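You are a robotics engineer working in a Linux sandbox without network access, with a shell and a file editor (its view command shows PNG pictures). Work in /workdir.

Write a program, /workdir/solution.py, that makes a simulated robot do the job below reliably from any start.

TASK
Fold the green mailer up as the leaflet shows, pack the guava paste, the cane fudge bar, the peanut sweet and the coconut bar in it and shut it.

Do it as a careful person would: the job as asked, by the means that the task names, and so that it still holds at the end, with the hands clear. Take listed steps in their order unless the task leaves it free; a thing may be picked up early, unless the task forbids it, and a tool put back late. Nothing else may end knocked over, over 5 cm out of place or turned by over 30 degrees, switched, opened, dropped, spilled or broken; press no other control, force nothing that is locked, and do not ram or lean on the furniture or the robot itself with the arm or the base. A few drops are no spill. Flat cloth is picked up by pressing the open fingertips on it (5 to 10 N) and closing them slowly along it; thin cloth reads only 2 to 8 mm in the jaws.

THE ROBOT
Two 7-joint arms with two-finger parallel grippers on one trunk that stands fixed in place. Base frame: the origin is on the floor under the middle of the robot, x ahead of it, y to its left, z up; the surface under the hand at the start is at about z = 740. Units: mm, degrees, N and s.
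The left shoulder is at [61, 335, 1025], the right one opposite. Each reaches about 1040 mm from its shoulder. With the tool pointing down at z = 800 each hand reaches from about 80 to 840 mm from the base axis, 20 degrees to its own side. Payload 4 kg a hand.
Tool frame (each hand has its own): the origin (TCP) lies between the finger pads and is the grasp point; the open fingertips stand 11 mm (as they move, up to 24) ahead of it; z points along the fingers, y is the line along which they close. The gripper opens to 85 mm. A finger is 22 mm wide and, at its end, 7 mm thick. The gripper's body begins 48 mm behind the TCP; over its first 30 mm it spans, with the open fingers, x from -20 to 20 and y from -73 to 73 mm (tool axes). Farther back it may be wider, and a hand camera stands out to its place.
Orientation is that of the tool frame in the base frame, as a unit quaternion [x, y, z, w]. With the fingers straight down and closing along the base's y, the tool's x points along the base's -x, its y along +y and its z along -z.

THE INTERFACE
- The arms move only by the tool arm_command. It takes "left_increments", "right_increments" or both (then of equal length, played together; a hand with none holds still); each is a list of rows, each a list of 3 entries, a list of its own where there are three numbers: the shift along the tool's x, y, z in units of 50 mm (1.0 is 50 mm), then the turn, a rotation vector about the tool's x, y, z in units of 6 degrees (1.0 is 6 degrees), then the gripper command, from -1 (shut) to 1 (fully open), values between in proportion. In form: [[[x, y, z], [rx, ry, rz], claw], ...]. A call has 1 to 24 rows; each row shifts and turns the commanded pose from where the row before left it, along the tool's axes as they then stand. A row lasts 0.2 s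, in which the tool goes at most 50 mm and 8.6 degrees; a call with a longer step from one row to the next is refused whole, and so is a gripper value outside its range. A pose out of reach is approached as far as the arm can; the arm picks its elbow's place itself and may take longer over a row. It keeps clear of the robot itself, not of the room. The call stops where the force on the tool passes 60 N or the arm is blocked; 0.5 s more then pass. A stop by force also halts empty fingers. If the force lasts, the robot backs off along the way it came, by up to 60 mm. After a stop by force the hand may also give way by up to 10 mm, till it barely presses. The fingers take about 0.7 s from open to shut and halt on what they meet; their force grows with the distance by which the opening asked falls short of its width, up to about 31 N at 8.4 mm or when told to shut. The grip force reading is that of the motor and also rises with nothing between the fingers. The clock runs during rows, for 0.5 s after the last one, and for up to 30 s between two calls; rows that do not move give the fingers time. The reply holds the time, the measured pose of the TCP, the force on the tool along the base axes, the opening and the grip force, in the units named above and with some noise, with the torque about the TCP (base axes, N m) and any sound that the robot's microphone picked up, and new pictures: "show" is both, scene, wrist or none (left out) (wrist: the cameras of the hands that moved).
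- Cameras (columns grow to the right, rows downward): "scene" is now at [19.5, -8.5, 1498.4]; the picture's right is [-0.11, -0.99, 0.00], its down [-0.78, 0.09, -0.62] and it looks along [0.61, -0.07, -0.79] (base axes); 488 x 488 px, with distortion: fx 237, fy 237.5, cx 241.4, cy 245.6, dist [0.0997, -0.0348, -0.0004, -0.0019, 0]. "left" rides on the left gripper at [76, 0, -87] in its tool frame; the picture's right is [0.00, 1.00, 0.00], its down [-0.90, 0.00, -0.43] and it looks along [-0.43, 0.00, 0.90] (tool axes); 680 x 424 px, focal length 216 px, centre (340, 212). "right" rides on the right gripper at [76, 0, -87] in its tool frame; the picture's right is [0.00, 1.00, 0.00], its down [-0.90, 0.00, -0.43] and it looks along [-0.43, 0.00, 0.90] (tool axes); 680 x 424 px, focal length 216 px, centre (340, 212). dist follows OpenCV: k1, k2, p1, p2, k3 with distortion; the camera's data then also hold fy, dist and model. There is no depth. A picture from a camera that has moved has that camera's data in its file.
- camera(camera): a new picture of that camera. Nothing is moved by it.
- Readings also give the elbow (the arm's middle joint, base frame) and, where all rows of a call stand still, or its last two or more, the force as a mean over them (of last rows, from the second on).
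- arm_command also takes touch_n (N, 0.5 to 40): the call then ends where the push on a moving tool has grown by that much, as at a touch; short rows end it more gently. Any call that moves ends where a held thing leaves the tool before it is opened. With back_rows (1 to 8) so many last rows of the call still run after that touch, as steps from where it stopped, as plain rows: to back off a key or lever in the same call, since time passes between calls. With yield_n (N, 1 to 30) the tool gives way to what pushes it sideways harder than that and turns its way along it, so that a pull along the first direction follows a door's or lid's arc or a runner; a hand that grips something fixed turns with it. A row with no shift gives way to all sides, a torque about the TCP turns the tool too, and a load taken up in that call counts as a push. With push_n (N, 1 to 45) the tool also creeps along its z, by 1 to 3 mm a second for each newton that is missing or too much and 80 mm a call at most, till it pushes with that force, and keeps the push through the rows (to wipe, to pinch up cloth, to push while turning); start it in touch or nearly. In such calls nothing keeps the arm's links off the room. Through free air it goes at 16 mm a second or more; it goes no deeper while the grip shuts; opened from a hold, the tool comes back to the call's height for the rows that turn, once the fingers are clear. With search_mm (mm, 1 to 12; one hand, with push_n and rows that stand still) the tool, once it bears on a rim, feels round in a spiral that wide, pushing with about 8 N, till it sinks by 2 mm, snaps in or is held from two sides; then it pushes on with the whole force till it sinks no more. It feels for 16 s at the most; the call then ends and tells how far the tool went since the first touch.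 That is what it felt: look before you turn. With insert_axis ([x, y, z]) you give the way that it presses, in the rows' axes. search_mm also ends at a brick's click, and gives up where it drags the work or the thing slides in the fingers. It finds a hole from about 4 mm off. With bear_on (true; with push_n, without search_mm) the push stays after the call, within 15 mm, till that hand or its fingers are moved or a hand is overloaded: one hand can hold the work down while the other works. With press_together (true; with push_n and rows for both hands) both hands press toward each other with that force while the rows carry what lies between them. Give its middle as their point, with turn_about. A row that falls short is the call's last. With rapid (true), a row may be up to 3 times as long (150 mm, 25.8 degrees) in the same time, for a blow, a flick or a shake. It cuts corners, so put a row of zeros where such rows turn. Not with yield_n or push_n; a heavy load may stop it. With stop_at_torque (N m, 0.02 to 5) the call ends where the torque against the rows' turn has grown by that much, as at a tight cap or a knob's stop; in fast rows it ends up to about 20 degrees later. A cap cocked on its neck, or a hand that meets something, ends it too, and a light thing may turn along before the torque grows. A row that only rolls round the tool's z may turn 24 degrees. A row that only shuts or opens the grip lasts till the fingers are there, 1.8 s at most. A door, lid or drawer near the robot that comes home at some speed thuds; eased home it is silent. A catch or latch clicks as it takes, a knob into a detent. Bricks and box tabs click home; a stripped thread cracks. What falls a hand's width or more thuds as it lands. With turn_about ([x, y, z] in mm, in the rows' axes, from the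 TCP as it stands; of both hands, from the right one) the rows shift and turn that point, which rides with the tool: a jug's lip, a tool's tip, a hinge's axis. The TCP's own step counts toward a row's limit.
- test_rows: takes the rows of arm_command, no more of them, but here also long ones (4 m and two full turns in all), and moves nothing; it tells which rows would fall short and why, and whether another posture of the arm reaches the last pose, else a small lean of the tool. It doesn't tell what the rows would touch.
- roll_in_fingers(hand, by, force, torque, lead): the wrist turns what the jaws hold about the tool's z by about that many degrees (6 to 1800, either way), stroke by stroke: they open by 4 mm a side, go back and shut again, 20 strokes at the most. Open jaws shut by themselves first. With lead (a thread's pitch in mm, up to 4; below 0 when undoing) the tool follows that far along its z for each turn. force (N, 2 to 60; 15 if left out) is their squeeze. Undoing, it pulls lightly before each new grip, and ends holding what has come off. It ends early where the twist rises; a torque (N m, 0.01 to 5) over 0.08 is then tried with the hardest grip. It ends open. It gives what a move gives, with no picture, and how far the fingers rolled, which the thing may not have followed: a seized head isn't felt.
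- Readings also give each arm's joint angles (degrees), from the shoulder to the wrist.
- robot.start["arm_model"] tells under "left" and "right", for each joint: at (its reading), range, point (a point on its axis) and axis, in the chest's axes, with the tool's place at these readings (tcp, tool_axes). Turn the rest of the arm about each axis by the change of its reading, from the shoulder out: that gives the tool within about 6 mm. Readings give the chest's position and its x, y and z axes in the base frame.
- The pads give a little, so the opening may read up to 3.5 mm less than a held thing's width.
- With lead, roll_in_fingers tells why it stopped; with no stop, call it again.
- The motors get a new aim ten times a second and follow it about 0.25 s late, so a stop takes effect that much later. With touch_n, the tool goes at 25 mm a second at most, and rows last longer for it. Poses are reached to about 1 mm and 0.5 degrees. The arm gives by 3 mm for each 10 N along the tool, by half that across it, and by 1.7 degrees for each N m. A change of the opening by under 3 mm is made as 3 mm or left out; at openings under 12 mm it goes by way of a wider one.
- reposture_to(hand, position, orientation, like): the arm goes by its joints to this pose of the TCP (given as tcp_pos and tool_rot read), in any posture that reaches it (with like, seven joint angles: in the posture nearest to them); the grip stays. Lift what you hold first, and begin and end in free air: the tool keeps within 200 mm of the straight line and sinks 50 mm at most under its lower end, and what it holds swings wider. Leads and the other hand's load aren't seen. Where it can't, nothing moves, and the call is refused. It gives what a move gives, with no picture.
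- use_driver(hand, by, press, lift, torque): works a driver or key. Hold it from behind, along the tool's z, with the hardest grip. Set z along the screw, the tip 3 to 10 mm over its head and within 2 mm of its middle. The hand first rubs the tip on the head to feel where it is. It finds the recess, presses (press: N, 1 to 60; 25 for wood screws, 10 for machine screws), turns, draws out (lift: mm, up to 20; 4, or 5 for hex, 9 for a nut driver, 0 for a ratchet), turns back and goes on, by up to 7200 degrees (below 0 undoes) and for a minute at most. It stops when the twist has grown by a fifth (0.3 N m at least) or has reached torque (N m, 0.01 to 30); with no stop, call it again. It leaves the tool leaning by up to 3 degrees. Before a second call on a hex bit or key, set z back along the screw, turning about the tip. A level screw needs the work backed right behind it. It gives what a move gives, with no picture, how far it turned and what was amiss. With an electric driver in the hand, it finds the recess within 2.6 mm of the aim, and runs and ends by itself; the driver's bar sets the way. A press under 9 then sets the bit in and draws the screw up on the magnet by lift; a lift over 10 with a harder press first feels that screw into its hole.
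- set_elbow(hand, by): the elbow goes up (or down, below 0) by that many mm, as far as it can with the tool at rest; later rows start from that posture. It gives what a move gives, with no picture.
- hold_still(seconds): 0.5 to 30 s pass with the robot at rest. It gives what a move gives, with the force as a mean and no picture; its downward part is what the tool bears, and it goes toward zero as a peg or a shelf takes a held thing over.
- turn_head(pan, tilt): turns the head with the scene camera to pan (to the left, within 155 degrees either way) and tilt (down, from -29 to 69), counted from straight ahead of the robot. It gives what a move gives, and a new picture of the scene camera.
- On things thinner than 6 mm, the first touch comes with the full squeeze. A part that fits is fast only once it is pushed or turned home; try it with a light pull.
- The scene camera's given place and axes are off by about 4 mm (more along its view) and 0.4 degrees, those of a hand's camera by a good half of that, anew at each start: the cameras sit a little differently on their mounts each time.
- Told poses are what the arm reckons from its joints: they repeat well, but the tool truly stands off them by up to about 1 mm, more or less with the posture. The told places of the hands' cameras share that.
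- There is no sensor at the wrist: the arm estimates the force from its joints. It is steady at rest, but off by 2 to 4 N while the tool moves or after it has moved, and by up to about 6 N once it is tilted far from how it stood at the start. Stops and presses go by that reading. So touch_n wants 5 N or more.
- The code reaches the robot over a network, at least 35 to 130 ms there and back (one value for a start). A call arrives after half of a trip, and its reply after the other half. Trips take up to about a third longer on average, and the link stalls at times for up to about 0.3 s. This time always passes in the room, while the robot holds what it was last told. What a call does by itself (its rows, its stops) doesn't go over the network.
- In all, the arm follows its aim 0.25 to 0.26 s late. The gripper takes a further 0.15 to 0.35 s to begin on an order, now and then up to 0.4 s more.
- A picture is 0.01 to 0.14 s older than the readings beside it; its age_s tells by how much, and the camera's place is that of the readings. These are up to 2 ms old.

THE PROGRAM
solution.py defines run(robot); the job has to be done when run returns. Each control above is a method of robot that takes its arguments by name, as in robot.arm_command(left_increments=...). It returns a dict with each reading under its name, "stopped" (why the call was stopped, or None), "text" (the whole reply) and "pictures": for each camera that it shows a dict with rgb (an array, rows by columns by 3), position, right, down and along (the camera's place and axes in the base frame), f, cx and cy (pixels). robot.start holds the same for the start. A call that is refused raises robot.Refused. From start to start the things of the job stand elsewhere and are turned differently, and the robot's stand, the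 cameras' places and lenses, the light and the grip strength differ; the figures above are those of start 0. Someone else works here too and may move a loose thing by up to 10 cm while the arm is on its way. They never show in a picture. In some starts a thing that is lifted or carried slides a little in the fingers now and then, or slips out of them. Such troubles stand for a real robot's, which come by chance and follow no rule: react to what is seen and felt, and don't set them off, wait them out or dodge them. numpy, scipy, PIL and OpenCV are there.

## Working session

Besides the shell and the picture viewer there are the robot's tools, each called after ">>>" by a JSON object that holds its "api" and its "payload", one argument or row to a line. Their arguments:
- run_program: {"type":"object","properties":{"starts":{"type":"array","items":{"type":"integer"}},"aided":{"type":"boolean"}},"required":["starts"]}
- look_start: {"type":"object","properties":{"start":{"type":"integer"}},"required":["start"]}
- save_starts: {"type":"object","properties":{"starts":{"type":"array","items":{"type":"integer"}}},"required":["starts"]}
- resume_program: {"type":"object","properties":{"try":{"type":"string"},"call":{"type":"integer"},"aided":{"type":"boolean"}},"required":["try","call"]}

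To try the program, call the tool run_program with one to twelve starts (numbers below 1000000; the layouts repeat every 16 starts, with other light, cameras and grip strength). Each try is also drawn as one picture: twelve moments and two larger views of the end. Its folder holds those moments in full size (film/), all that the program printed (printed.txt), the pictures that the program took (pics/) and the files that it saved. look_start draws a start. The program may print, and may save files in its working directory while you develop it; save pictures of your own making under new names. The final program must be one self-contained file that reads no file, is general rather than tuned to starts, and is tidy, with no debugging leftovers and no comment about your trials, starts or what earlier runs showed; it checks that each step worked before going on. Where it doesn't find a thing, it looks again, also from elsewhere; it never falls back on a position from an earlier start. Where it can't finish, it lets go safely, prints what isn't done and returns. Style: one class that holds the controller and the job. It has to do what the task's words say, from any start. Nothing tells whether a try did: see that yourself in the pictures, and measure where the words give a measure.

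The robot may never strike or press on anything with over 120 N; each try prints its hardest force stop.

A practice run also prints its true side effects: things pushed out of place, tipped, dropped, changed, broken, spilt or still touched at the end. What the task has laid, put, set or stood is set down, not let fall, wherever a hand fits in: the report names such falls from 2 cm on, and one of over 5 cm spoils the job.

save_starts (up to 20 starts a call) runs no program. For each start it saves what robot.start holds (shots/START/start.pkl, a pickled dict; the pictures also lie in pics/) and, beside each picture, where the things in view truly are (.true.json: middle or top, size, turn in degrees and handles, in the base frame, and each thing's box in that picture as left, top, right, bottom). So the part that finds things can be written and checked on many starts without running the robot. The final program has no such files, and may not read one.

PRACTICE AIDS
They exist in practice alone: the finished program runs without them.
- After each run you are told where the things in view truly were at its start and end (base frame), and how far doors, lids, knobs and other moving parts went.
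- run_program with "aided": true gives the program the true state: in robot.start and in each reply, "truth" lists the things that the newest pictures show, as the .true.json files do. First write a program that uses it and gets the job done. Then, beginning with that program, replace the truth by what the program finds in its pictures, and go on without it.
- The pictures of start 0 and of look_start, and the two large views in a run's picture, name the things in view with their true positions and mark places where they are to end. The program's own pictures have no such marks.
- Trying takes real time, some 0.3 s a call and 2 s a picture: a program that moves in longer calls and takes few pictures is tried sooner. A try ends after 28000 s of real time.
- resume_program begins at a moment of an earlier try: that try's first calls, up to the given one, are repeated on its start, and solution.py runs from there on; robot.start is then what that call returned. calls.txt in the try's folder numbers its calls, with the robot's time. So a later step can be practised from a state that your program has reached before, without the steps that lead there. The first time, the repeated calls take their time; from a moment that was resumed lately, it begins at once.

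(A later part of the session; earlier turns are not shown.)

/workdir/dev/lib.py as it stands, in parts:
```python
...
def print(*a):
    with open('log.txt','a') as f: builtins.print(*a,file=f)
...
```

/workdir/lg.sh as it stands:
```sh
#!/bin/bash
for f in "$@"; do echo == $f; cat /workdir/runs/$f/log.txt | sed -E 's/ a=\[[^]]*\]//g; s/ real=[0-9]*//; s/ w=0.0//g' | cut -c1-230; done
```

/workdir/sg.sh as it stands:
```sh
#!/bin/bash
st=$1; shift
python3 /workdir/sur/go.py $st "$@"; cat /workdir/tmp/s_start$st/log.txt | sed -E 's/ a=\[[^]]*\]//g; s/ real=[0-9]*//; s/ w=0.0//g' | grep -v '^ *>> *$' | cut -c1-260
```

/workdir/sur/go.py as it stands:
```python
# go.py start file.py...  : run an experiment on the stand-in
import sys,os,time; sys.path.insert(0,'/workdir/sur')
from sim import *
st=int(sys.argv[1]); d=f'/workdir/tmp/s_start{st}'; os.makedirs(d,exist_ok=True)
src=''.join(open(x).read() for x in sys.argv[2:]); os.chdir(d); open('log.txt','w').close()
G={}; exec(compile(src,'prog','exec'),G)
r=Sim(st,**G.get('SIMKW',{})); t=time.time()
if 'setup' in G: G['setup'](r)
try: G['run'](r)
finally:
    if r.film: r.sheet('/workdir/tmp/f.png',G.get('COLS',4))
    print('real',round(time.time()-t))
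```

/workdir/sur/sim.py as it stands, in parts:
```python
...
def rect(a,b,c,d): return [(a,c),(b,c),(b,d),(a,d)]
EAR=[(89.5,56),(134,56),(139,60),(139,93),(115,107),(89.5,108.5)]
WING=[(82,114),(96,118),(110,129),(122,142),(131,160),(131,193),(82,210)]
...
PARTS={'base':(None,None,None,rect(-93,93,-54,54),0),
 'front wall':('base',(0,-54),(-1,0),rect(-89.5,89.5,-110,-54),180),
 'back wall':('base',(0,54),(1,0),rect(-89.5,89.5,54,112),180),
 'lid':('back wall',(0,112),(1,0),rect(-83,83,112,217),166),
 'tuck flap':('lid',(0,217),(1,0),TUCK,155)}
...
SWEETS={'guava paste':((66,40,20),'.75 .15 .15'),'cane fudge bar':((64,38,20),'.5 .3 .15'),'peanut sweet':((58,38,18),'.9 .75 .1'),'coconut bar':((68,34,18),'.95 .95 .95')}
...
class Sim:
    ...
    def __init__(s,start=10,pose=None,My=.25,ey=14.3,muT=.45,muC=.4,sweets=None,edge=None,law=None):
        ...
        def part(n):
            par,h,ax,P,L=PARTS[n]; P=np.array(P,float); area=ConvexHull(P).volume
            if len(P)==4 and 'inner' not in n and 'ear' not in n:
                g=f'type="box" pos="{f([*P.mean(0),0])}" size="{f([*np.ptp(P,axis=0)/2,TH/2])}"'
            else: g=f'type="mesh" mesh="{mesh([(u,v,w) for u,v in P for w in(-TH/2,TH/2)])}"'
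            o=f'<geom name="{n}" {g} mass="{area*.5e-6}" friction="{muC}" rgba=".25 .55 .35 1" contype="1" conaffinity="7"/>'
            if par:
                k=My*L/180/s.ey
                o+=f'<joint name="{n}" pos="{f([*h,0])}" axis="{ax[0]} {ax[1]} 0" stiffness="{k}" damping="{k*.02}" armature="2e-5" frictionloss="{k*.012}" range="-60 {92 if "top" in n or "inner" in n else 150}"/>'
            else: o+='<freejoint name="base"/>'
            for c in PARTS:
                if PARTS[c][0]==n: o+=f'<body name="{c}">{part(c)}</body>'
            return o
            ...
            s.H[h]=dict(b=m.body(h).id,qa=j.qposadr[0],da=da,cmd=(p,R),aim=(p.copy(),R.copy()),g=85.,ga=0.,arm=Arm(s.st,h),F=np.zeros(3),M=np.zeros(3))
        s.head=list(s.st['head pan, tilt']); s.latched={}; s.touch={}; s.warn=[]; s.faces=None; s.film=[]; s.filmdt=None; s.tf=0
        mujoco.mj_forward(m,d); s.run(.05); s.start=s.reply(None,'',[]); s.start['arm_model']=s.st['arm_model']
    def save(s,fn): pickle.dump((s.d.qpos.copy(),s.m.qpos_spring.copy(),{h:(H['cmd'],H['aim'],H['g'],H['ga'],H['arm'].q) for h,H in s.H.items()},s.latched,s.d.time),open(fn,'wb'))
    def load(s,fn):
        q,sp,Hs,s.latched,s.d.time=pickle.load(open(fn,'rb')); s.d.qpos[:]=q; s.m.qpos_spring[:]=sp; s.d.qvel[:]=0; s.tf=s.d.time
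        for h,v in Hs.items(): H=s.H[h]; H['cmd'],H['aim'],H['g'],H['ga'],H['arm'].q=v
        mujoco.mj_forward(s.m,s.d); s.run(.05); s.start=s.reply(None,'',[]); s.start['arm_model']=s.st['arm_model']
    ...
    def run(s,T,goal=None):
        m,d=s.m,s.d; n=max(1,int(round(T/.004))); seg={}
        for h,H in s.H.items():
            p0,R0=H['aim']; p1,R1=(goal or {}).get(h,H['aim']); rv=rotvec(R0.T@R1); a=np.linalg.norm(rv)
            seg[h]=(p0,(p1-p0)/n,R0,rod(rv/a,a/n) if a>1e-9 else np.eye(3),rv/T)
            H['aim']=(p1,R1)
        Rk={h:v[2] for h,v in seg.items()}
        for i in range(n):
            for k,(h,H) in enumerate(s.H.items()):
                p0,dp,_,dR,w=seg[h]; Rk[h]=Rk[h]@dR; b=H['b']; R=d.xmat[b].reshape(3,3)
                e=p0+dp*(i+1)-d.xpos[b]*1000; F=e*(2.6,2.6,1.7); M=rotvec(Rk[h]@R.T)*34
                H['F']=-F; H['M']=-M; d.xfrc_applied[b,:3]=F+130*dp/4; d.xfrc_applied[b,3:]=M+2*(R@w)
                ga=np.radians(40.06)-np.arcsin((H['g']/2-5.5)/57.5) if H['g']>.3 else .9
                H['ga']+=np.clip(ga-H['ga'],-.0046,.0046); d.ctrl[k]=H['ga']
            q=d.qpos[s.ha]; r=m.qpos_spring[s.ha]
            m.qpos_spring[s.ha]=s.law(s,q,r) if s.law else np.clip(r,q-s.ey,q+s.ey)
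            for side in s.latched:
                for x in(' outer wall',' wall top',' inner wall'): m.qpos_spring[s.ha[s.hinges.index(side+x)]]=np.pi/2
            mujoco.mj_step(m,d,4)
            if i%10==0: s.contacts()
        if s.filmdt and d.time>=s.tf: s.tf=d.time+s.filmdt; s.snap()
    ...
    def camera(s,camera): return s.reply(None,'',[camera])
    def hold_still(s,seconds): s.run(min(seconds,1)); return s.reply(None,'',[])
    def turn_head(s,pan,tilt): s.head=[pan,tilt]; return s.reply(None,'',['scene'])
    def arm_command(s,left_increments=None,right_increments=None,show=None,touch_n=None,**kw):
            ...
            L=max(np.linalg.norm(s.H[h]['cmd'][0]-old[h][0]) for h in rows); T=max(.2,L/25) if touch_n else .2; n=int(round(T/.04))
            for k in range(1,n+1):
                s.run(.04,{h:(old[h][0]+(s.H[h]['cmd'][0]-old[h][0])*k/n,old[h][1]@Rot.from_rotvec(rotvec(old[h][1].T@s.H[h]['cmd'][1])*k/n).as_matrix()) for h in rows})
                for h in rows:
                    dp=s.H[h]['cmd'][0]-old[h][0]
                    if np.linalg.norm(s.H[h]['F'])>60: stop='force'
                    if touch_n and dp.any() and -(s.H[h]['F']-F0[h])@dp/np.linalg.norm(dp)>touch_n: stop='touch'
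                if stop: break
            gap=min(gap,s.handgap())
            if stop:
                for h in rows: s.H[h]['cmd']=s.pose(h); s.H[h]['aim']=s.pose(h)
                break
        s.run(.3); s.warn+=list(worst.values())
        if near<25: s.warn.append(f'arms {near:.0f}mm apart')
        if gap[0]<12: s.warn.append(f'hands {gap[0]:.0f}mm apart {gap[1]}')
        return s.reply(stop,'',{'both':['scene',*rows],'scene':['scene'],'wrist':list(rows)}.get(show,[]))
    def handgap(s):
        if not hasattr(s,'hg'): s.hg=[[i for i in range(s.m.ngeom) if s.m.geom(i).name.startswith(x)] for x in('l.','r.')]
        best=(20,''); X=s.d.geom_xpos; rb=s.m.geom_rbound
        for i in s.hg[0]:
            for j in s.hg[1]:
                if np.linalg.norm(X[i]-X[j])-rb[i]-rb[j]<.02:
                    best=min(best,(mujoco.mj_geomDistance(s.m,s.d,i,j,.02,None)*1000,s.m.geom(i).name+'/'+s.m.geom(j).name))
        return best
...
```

>>> {"api": "resume_program", "payload": {
  "try": "010_start10",
  "call": 33,
  "aided": true
}}

```text
start 10: the program ran to its end; ended at 94 s after 14 calls; force stops 0; side effects: sweet box is still touched; picture: runs/011_start10/film.png
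truly, at the start (base frame, mm): green mailer middle [569.0, -45.0, 741.0], turned -87.0 degrees; guava paste middle [524.0, 336.0, 750.0], turned -89.0 degrees; green mailer inside top [573.0, -44.0, 743.0], turned -87.0 degrees; cane fudge bar middle [772.0, 323.0, 750.0], turned -90.0 degrees; peanut sweet middle [505.0, -361.0, 749.0], turned 149.0 degrees; coconut bar middle [772.0, -266.0, 749.0], turned 136.0 degrees; green mailer right front ear middle [494.0, -163.0, 741.0], turned to -0.0 degrees (shut 90.0, open 0.0); green mailer right inner wall middle [580.0, -231.0, 741.0], turned to 0.0 degrees (shut 90.0, open 0.0); green mailer right wall top middle [578.0, -199.0, 741.0], turned to 0.0 degrees (shut 90.0, open 0.0); green mailer right outer wall middle [576.0, -167.0, 741.0], turned to -0.0 degrees (shut 90.0, open 0.0); green mailer left inner wall middle [559.0, 142.0, 741.0], turned to 0.0 degrees (shut 90.0, open 0.0); green mailer right back ear middle [657.0, -154.0, 741.0], turned to 0.0 degrees (shut 90.0, open 0.0); green mailer front wall middle [487.0, -49.0, 741.0], turned to 0.0 degrees (shut 90.0, open 0.0); green mailer left wall top middle [561.0, 110.0, 741.0], turned to 0.0 degrees (shut 90.0, open 0.0); green mailer left front ear middle [482.0, 64.0, 741.0], turned to -0.0 degrees (shut 90.0, open 0.0); green mailer left outer wall middle [563.0, 78.0, 741.0], turned to -0.0 degrees (shut 90.0, open 0.0)
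truly, at the end (base frame, mm): green mailer middle [484.0, -46.0, 741.0], turned -85.0 degrees; guava paste middle [524.0, 336.0, 750.0], turned -89.0 degrees; green mailer inside top [488.0, -46.0, 743.0], turned -85.0 degrees; peanut sweet middle [505.0, -361.0, 749.0], turned 149.0 degrees; coconut bar middle [772.0, -266.0, 749.0], turned 136.0 degrees; green mailer back wall middle [567.0, -39.0, 742.0], turned to 0.1 degrees (shut 90.0, open 0.0); green mailer front wall middle [426.0, -51.0, 770.0], turned to 82.0 degrees (shut 90.0, open 0.0); green mailer right front ear middle [430.0, -164.0, 768.0], turned to -14.3 degrees (shut 90.0, open 0.0); green mailer right back ear middle [575.0, -152.0, 742.0], turned to 0.1 degrees (shut 90.0, open 0.0); green mailer left back ear middle [555.0, 74.0, 742.0], turned to 0.1 degrees (shut 90.0, open 0.0); green mailer lid middle [648.0, -32.0, 742.0], turned to -0.0 degrees (shut 90.0, open 0.0); green mailer right outer wall middle [495.0, -168.0, 742.0], turned to 0.1 degrees (shut 90.0, open 0.0); green mailer left outer wall middle [473.0, 76.0, 742.0], turned to 0.1 degrees (shut 90.0, open 0.0); green mailer left front ear middle [411.0, 61.0, 768.0], turned to -14.3 degrees (shut 90.0, open 0.0); green mailer right wall top middle [497.0, -200.0, 742.0], turned to 0.2 degrees (shut 90.0, open 0.0); green mailer left wall top middle [471.0, 108.0, 742.0], turned to 0.2 degrees (shut 90.0, open 0.0)
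truly, parts that move: green mailer right front ear turns from 90 (shut) to 0 (open) degrees: -0 at the start, -27.8 to -0 on the way, -14.3 at the end; green mailer right inner wall turns from 90 (shut) to 0 (open) degrees: 0 at the start, 0 to 0 on the way, 0 at the end; green mailer right wall top turns from 90 (shut) to 0 (open) degrees: 0 at the start, 0 to 0.2 on the way, 0.2 at the end; green mailer right outer wall turns from 90 (shut) to 0 (open) degrees: -0 at the start, -0 to 0.1 on the way, 0.1 at the end; green mailer left inner wall turns from 90 (shut) to 0 (open) degrees: 0 at the start, 0 to 0 on the way, 0 at the end; green mailer right back ear turns from 90 (shut) to 0 (open) degrees: 0 at the start, 0 to 0.1 on the way, 0.1 at the end; green mailer front wall turns from 90 (shut) to 0 (open) degrees: 0 at the start, 0 to 147.6 on the way, 82 at the end; green mailer left wall top turns from 90 (shut) to 0 (open) degrees: 0 at the start, 0 to 0.2 on the way, 0.2 at the end
```

```bash
cd /workdir; ./lg.sh $(ls runs | tail -1)
```

```text
== 011_start10
[125] t=57.0  | r p=[432.0, -75.5, 791.0] e=[-0.5, -0.6, -0.5] F=[-6.0, 0.1, -0.5]
      truth: BASE [483.0, -46.0, 741.0] -85.0 tilt 0, front wall=124.8
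[free] t=58.6  | r p=[373.7, -80.4, 781.3] e=[-0.3, -0.7, -0.7] F=[-1.4, -0.2, -1.8]
      truth: BASE [483.0, -46.0, 741.0] -85.0 tilt 0, front wall=67
[125] t=60.4  | r p=[431.8, -75.7, 791.5] e=[-0.7, -0.8, 0.0] F=[-6.4, 0.4, -0.6]
      truth: BASE [483.0, -46.0, 741.0] -85.0 tilt 0, front wall=124.3
[free] t=74.6  | r p=[373.8, -80.9, 781.5] e=[-0.2, -1.2, -0.5] F=[-1.6, -0.4, -2.0]
      truth: BASE [483.0, -46.0, 741.0] -85.0 tilt 0, front wall=73.6
[holder back] t=76.0  | l p=[522.1, -42.8, 768.5] e=[-0.8, 0.7, 10.0] F=[-10.7, 5.1, 33.7]
[140] t=78.0  | r p=[438.6, -75.2, 785.3] e=[-2.5, -1.0, 1.4] F=[-9.3, -0.3, 0.7]
      truth: BASE [483.0, -46.0, 741.0] -85.0 tilt 0, front wall=136.4, right front ear=-2.9, left front ear=-2.9
[free] t=80.4  | r p=[374.2, -80.8, 781.6] e=[0.2, -1.1, -0.4] F=[-2.8, 2.1, -2.3]
      truth: BASE [483.0, -46.0, 741.0] -85.0 tilt 0, front wall=75.8, right front ear=-1.1, left front ear=-1.1
[155] t=82.6  | r p=[443.7, -75.3, 780.9] e=[-3.9, -1.6, 6.5] F=[-15.4, -3.5, 14.3]
      truth: BASE [484.0, -46.0, 741.0] -85.0 tilt 0, front wall=143.7, right front ear=-17.1, left front ear=-17.1
[free] t=84.4  | r p=[374.6, -81.0, 781.1] e=[0.6, -1.3, -0.9] F=[-2.7, 0.2, -1.6]
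      truth: BASE [484.0, -46.0, 741.0] -85.0 tilt 0, front wall=78.9, right front ear=-5.8, left front ear=-5.8
[170] t=86.8  | r p=[444.8, -75.4, 779.2] e=[-6.5, -2.0, 15.6] F=[-22.9, -6.4, 37.7]
      truth: BASE [484.0, -46.0, 741.0] -85.0 tilt 0, front wall=147.6, right front ear=-27.8, left front ear=-27.8
[free] t=88.6  | r p=[374.3, -81.0, 780.9] e=[0.3, -1.3, -1.1] F=[-1.9, -0.1, -2.4]
      truth: BASE [484.0, -46.0, 741.0] -85.0 tilt 0, front wall=82, right front ear=-14.3, left front ear=-14.3
      truth: BASE [484.0, -46.0, 741.0] -85.0 tilt 0, front wall=82, right front ear=-14.3, left front ear=-14.3
```

```bash
cd /workdir; python3 - <<'EOF'
s=open('sur/sim.py').read()
s=s.replace("EAR=[(89.5,56),(134,56),","EAR=[(89.5,57),(134,57),")
s=s.replace("""range="-60 {92 if "top" in n or "inner" in n else 150}"/>'""","""range="-60 {95 if "top" in n or "inner" in n else 178}"/>'""").replace('frictionloss="{k*.012}"','frictionloss="{k*.003}"')
s=s.replace("""            m.qpos_spring[s.ha]=s.law(s,q,r) if s.law else np.clip(r,q-s.ey,q+s.ey)
""","""            s.qm=np.maximum(s.qm,q); sb=np.maximum(s.ey,.5*s.qm)
            r=np.maximum(r,np.minimum(q-s.ey,np.where(q>0,.5*q,9))); r=r+np.maximum(0,np.minimum(q-s.ey,s.keep*(q-.297))-r)*.004/8*(q>0); r=np.minimum(r,q+sb)
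            m.qpos_spring[s.ha]=r; m.jnt_stiffness[s.hj]=s.k0*s.ey/sb*np.interp(s.qm,[.5,1.],[1,.8])
""")
s=s.replace("        s.H={}\n","        s.H={}; s.hj=np.array([m.joint(n).id for n in s.hinges]); s.k0=m.jnt_stiffness[s.hj].copy(); s.qm=np.zeros(len(s.hj)); s.keep=.7; s.close={}\n")
s=s.replace("s.latched,s.d.time),open(fn,'wb'))","s.latched,s.d.time,s.qm),open(fn,'wb'))").replace("s.latched,s.d.time=pickle","s.latched,s.d.time,s.qm=pickle")
s=s.replace("def hold_still(s,seconds): s.run(min(seconds,1));","def hold_still(s,seconds): s.run(seconds);")
s=s.replace("            gap=min(gap,s.handgap())\n","            gap=min(gap,s.handgap()); s.clear()\n")
s=s.replace("    def handgap(s):","""    def clear(s):
        m=s.m
        if not hasattr(s,'cg'): s.cg=([i for i in range(m.ngeom) if m.geom(i).name[1:2]=='.' and m.geom(i).name[3:] not in('pad','back')],[i for i in range(m.ngeom) if m.geom(i).name in(*PARTS,*SWEETS,'table')])
        X=s.d.geom_xpos; rb=m.geom_rbound; A,B=map(np.array,s.cg)
        for i,j in zip(*np.nonzero(np.linalg.norm(X[A][:,None]-X[B],axis=2)-rb[A][:,None]-rb[B]<.006)):
            g=mujoco.mj_geomDistance(m,s.d,A[i],B[j],.006,None)*1000
            if g<5.9: k=m.geom(A[i]).name+'/'+m.geom(B[j]).name; s.close[k]=min(g,s.close.get(k,9))
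    def handgap(s):""")
s=s.replace("        s.touch={}; s.warn=[]\n        return o","        if s.close: o['text']+='\\nnear: '+'; '.join(f'{k} {v:.0f}' for k,v in s.close.items())\n        s.touch={}; s.warn=[]; s.close={}\n        return o")
open('sur/sim.py','w').write(s)
EOF
cat > dev/core.py <<'EOF'
import numpy as np, cv2, time, json, pickle, os, builtins
from scipy.spatial.transform import Rotation as Rot
HAND={1:'right',-1:'left'}
TABLE=740.
START=int(os.getcwd().split('start')[-1].split('_')[0]) if 'start' in os.getcwd() else 0
def log(*a):
    with open('log.txt','a') as f: builtins.print(*a,file=f)
def unit(v):
    v=np.asarray(v,float); return v/np.linalg.norm(v)
def rot(axis,deg): return Rot.from_rotvec(unit(axis)*np.radians(deg)).as_matrix()
def sind(a): return np.sin(np.radians(a))
def cosd(a): return np.cos(np.radians(a))
UP=np.array([0.,0,1])
class Core:
    def __init__(s,robot):
        s.r=robot; s.last=robot.start; s.sur=type(robot).__name__=='Sim'
        s.grip={k:s.width(k) for k in HAND}; s.cmd={k:s.pose(k) for k in HAND}; s.ang={}; s.c=np.zeros(3); s.R=np.eye(3); s.states=[]; s.T0=time.time()
    def keep(s):
        s.states.append((s.last['time_s'],dict(s.cmd),dict(s.grip),s.c,s.R,dict(s.ang))); pickle.dump(s.states,open('state.pkl','wb'))
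    def resume(s,d):
        S=pickle.load(open(f'/workdir/{d}/state.pkl','rb')); t=s.last['time_s']; i=max(range(len(S)),key=lambda i:(-round(abs(S[i][0]-t),1),i)); s.states=S[:i+1]
        _,s.cmd,s.grip,s.c,s.R,s.ang=S[i]; log('resumed',t,S[i][0],[np.round(s.pose(k)[0]-s.cmd[k][0],1).tolist() for k in HAND])
    def width(s,k): return min(85.,float(s.last[HAND[k]+'_gripper_width']))
    def pose(s,k): return np.array(s.last[HAND[k]+'_tcp_pos'],float),Rot.from_quat(s.last[HAND[k]+'_tool_rot']).as_matrix()
    def rows(s,k,way,step,turn):
        p,R=s.cmd[k]; g=s.grip[k]; out=[]
        for w in way:
            q,Q,G=(*w,None,None)[:3]
            q=p if q is None else np.asarray(q,float); Q=R if Q is None else Q; g=g if G is None else G
            rv=Rot.from_matrix(R.T@Q).as_rotvec(degrees=True)
            roll=np.hypot(*rv[:2])<1e-6
            n=max(1,int(np.ceil(max(np.linalg.norm(q-p)/step,np.linalg.norm(rv)/(turn*2.8 if roll else turn))-1e-6)))
            if roll: rv[:2]=0
            for i in range(n):
                Ri=R@Rot.from_rotvec(rv*i/n,degrees=True).as_matrix()
                out.append([(Ri.T@(q-p)/n/50).tolist(),(rv/n/6).tolist(),float(np.clip(g/42.5-1,-1,1))])
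            p,R=q,Q
        s.grip[k]=g; s.cmd[k]=(p,R)
        return out
    def go(s,ways,step=45,turn=8,hold=0,tag='',see=None,**kw):
        R={k:s.rows(k,w,step,turn) for k,w in ways.items()}
        m=max(map(len,R.values()))+hold
        for v in R.values(): v+=[[[0,0,0],[0,0,0],v[-1][2]]]*(m-len(v))
        for i in range(0,m,24):
            a={HAND[k]+'_increments':v[i:i+24] for k,v in R.items()}
            if see and i+24>=m: a['show']=see
            s.last=s.r.arm_command(**a,**kw)
            if i+24<m: s.notes()
            if s.last['stopped']: break
        s.report(tag,R)
        if s.last['stopped'] or 'short by' in s.last['text']:
            for k in R: s.cmd[k]=s.pose(k)
        if see or (s.sur and tag.endswith('!')): s.truth()
        s.keep()
        return s.last
    def mv(s,k,*way,**kw): return s.go({k:way},**kw)
    def wait(s,t): s.last=s.r.hold_still(seconds=t); s.keep()
    def notes(s):
        for l in s.last['text'].split('\n'):
            if l and not l.startswith(('left_','right_','time_s','chest','head','left joints','right joints')): log('    >>',l)
    def report(s,tag,ks):
        L=s.last; o=[]; f=lambda v:','.join(f'{x:.0f}' for x in v)
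        for k in ks:
            h=HAND[k]; p,R=s.pose(k); e=s.R.T@(p-s.cmd[k][0]); a=np.linalg.norm(Rot.from_matrix(R@s.cmd[k][1].T).as_rotvec(degrees=True))
            o.append(f"{h[0].upper()} e={f(e)} F={f(s.R.T@L[h+'_force'])}"+(f' a={a:.0f}' if a>1.5 else '')+(f" w={L[h+'_gripper_width']}" if s.grip[k] or L[h+'_gripper_width']>1 else ''))
        log(f"[{tag}] {L['time_s']}",*o); s.notes()
        with open('joints.txt','a') as f_: builtins.print(json.dumps([tag]+[[L[h+'_tcp_pos'],L[h+'_tool_rot'],L[h+'_joint angles']] for h in('left','right')]),file=f_)
    def truth(s,L=None):
        o=[]; s.true=None
        for t in (L or s.last).get('truth') or []:
            if t['name']=='green mailer': s.true=t; o.append(f"{t['centre']} {t['yaw']}"+(f" tilt {t['tilt']}" if t['tilt'] else ''))
            elif 'now' in t:
                n=''.join(w[0].upper() if w in('left','right') else w[:3] for w in t['name'][13:].split() if w!='wall'); s.ang[n]=t['now']
                if abs(t['now'])>.6: o.append(f"{n}={t['now']:.0f}")
        log('      =',' '.join(o))
    def place(s,c,yaw): s.c=np.array([c[0],c[1],TABLE]); s.R=rot(UP,yaw)
    def look(s,cam='scene'):
        s.truth(s.r.camera(camera=cam) if cam else None); s.place(s.true['centre'],s.true['yaw']); s.keep()
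    def snap(s,tag='',*views,**k):
        if s.sur: s.r.snap(tag,views or None,**k)
    def at(s,u,v,w): return s.c+s.R@np.array([u,v,w],float)
    def lean(s,k,tilt=0,toward=0,yaw=0):
        """Tool orientation for hand k: the wrist leans by tilt toward an azimuth (0 outward, 90 to the lid)."""
        d=np.array([k*cosd(toward),sind(toward),0])
        return s.R@rot(np.cross(UP,d),tilt)@rot(UP,k*yaw)@np.array([[0,-1,0],[-1,0,0],[0,0,-1.]])
    def touch(s,point,into,R,opening=0):
        """TCP pose at which the fingertips touch the plane through point (box frame) going along into."""
        n=s.R@unit(into); t=R.T@n; z=tip_reach(opening)
        out=11*abs(t[0])+max((opening/2+7)*abs(t[1]),(opening/2+12)*abs(t[1])-6*t[2])
        return s.at(*point)-R[:,2]*z-n*out,R,opening
def tip_reach(w): return np.sqrt(57.5**2-(w/2-5.5)**2)-33.
EOF
cat > dev/steps.py <<'EOF'
class Job(Core):
    def press(s,k,u,v,R,depth=14,above=30,**kw):
        s.mv(k,s.touch((u,v,above),-UP,R),s.touch((u,v,8),-UP,R),tag='to hold')
        s.mv(k,s.touch((u,v,2.5-depth),-UP,R),step=10,tag='hold',**kw)
    def rise(s,k,by): return (s.cmd[k][0]+UP*by,)
    def slide(s,c,yaw):
        R={k:s.lean(k,0,0,0) for k in HAND}
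        two=lambda w:{k:[(s.at(125*k,10,w+24.2),R[k],0)] for k in HAND}
        s.go(two(25),tag='over'); s.go(two(-6),step=12,tag='press')
        for i in range(3):
            d=np.r_[c,TABLE]-s.c; a=yaw-np.degrees(np.arctan2(s.R[1,0],s.R[0,0]))
            if np.linalg.norm(d)<4 and abs(a)<1.5: break
            Q=rot(UP,a*1.15); s.go({k:[(s.c+d*1.15+Q@(s.cmd[k][0]-s.c),)] for k in HAND},step=15,tag='slide',see='scene'); s.place(s.true['centre'],s.true['yaw'])
        s.go({k:[s.rise(k,50)] for k in HAND},tag='up')
    def back_wall(s):
        RL=s.lean(-1,15,0); RR=s.lean(1,45,25,0)
        s.go({-1:[s.touch((-35,-97,30),-UP,RL)],1:[s.touch((175,195,50),-UP,RR),s.touch((165,192,4),-UP,RR)]},tag='a')
        s.mv(-1,s.touch((-35,-97,-11),-UP,RL),step=8,tag='seesaw',see='both'); s.snap('seesaw',(90,3),(40,25))
        s.mv(1,s.touch((118,183,4),-UP,RR),step=25,tag='under')
        RH=s.lean(-1,*HB)
        s.mv(-1,s.touch((-35,-97,30),-UP,RL),step=15,tag='let down!')
        s.press(-1,*HBP,RH,above=40); s.look(); s.snap('held',(90,3),(0,3))
        def arc(a,u,r): n=np.array([0,-sind(a),cosd(a)]); return s.touch(np.array([u,54+r*cosd(a),1.25+r*sind(a)])-1.25*n,n,RR)
        s.mv(1,*[arc(a,115,130) for a in(20,35,50)],step=15,tag='50',see='wrist'); s.snap('50')
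        s.mv(1,*[arc(a,112,128) for a in(65,80,95)],step=20,tag='95',see='wrist'); s.snap('95')
        s.mv(1,arc(105,90,105),arc(115,70,75),arc(122,55,52),arc(130,50,48),arc(140,50,48),step=15,tag='140',see='both'); s.snap('140',(90,3),(0,3),(40,25))
        s.wait(20)
        s.mv(1,*[arc(a,55,50) for a in(120,100)],arc(85,110,60),arc(70,170,70),step=20,tag='off',see='both'); s.snap('off')
    def front_wall(s):
        RH=s.lean(-1,35,0,0); RR=s.lean(1,35,-90,0)
        s.go({-1:[s.rise(-1,25),s.touch((-30,12,30),-UP,RH)],1:[s.touch((230,40,110),-UP,s.lean(1,30,0)),s.touch((150,-120,110),-UP,RR),s.touch((50,-150,50),-UP,RR)]},tag='a')
        s.press(-1,-30,12,RH); s.look()
        def arc(a,r=44): n=np.array([0,sind(a),cosd(a)]); return s.touch(np.array([50,-54-r*cosd(a),1.25+r*sind(a)])-1.25*n,n,RR)
        P=lambda v,w:(s.at(50,v,w)-RR@[-11,0,24.2],RR)
        s.mv(1,P(-122,0),P(-100,-28),step=20,tag='below'); s.mv(1,P(-92,-28),P(-92,14),*[arc(a) for a in range(45,136,15)],arc(142),step=12,tag='140',see='both'); s.snap('front',(90,3),(0,3),(40,25))
        s.wait(20)
        s.mv(1,*[arc(a) for a in(120,100,80,60)],step=20,tag='off',see='both'); s.snap('off')
HB=(55,-35,-20); HBP=(-68,-22)
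EOF
cat > dev/r1.py <<'EOF'
def run(robot):
    j=Job(robot); j.look(None)
    j.slide((457,-45),-90); j.back_wall(); j.front_wall()
    if j.sur: robot.save('walls.pkl')
EOF
sed -i 's/| sed -E .*| grep/| grep/' sg.sh; cat > lg.sh <<'EOF'
#!/bin/bash
[ $# = 0 ] && set -- $(ls /workdir/runs | tail -1)
for f in "$@"; do echo == $f; cut -c1-230 /workdir/runs/$f/log.txt; done
EOF
./sg.sh 10 dev/core.py dev/steps.py dev/r1.py
```

```text
real 14
      = [569.0, -45.0, 741.2] -87.0
[over] 1.9 R e=-0,-0,0 F=0,0,0 L e=-0,-0,0 F=0,0,0
[press] 2.8 R e=-0,-0,8 F=0,0,14 L e=-0,-0,8 F=0,0,14
    >> contacts: r.pad/right outer wall 17.5; l.pad/left outer wall 17.5
[slide] 5.1 R e=0,2,8 F=0,5,14 L e=0,0,8 F=0,0,14
    >> contacts: r.pad/right outer wall 26.9; l.pad/left outer wall 25.5
      = [444.0, -45.6, 741.2] -89.5
[slide] 5.8 R e=-0,-1,8 F=-0,-1,14 L e=0,-2,8 F=0,-6,14
    >> contacts: r.pad/right outer wall 21.1; l.pad/left outer wall 20.3
      = [455.6, -44.9, 741.2] -90.0
[up] 6.5 R e=-0,-0,0 F=0,0,0 L e=0,0,0 F=0,0,0
    >> contacts: r.pad/right outer wall 2.8; l.pad/left outer wall 3.6
[a] 8.4 L e=-0,0,-0 F=0,0,0 R e=-0,-0,-0 F=0,0,0
[seesaw] 9.9 L e=-0,-0,1 F=-0,-0,1
    >> contacts: front wall/l.pad 1.8
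      = [452.5, -44.7, 754.3] -89.8 tilt 15.9 fro=-3 bac=-1 lid=-1
[under] 10.6 R e=-0,-0,-0 F=0,0,0
    >> contacts: front wall/l.pad 1.3
    >> near: r.acoupler/right lid wing 2; r.afollower/right lid wing 1
[let down!] 11.5 L e=-0,0,-0 F=0,0,0
    >> contacts: front wall/l.pad 1.1; r.follower/right lid wing 0.4; r.back/right lid wing 0.6
      = [450.7, -35.9, 741.2] -86.3
[to hold] 13.2 L e=-0,-0,0 F=0,0,0
    >> WARN left j4 limit
[hold] 13.9 L e=-1,-0,11 F=-3,-1,18
    >> contacts: base/l.back 18.6; l.follower/left outer wall 3.2
    >> near: l.acoupler/left front ear 2; l.afollower/left outer wall -0; l.acoupler/table 5; l.acoupler/left outer wall 1; l.acoupler/left wall top 5; l.afollower/table 4
      = [450.7, -36.0, 741.2] -86.3 tilt 0.1
[50] 15.8 R e=-0,0,-0 F=0,0,0
    >> contacts: base/l.back 15.7; l.follower/left outer wall 2.4
    >> near: l.acoupler/table 0; l.acoupler/left front ear 0; l.acoupler/left outer wall 0; l.acoupler/left wall top 0; l.afollower/table 0; l.afollower/left outer wall -0
      = [450.8, -36.1, 741.2] -86.3 tilt 0.1
[95] 17.3 R e=-0,0,-0 F=0,0,0
    >> contacts: base/l.back 15.6; l.follower/left outer wall 2.5
    >> near: l.acoupler/table 0; l.acoupler/left front ear 2; l.acoupler/left outer wall 1; l.acoupler/left wall top 6; l.afollower/table 0; l.afollower/left outer wall -0
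      = [450.8, -36.2, 741.2] -86.3 tilt 0.1
[140] 19.6 R e=-0,-0,-0 F=0,0,0
    >> contacts: base/l.back 15.5; l.follower/left outer wall 2.5
    >> near: l.acoupler/table 0; l.acoupler/left front ear 0; l.acoupler/left outer wall 0; l.acoupler/left wall top 0; l.afollower/table 0; l.afollower/left outer wall -0; l.adriver/left inner wall 6
      = [450.8, -36.2, 741.2] -86.3 tilt 0.1
[off] 41.7 R e=0,-0,-0 F=0,0,0
    >> contacts: base/l.back 15.5; l.follower/left outer wall 2.5
    >> near: l.adriver/left outer wall 0; l.adriver/left inner wall 0; l.acoupler/table 5; l.acoupler/left front ear 0; l.acoupler/left outer wall 1; l.acoupler/left wall top 0; l.afollower/table 0; l.afollower/left outer wall -0
      = [450.8, -36.2, 741.2] -86.3 tilt 0.1
[a] 44.4 L e=-0,-0,0 F=0,0,0 R e=0,0,0 F=0,0,0
    >> contacts: base/l.back 9.9
    >> WARN left j4 limit; right UNREACHED 7mm 1deg
[to hold] 45.1 L e=-0,-0,0 F=0,0,0
[hold] 45.8 L e=-2,-0,10 F=-4,-0,18
    >> contacts: base/l.pad 20.6
      = [450.9, -36.7, 741.2] -86.2
[below] 47.3 R e=0,0,-0 F=0,0,0
    >> contacts: base/l.pad 17.8
    >> WARN right j6 limit; right j4 limit; right UNREACHED 8mm 1deg
[140] 51.6 R e=-0,-2,1 F=-0,-4,2
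    >> contacts: base/l.pad 17.8; front wall/r.back 4.3; front wall/r.pad 4.9; base/right front ear 2.0; base/left front ear 2.0; right front ear/right outer wall 1.4; left front ear/left outer wall 1.4
    >> near: r.alink/front wall 5; r.afollower/front wall 3; r.blink/front wall 5; r.bfollower/front wall 3; l.alink/front wall 5; l.blink/front wall 4
      = [453.5, -38.2, 741.2] -84.7 fro=137
[off] 72.9 R e=-0,0,0 F=0,0,0
    >> contacts: base/right front ear 1.3; base/left front ear 1.3; base/l.pad 17.4; front wall/r.pad 3.1; right front ear/right outer wall 0.9; left front ear/left outer wall 0.9
      = [454.1, -38.1, 741.2] -84.4 fro=83
```

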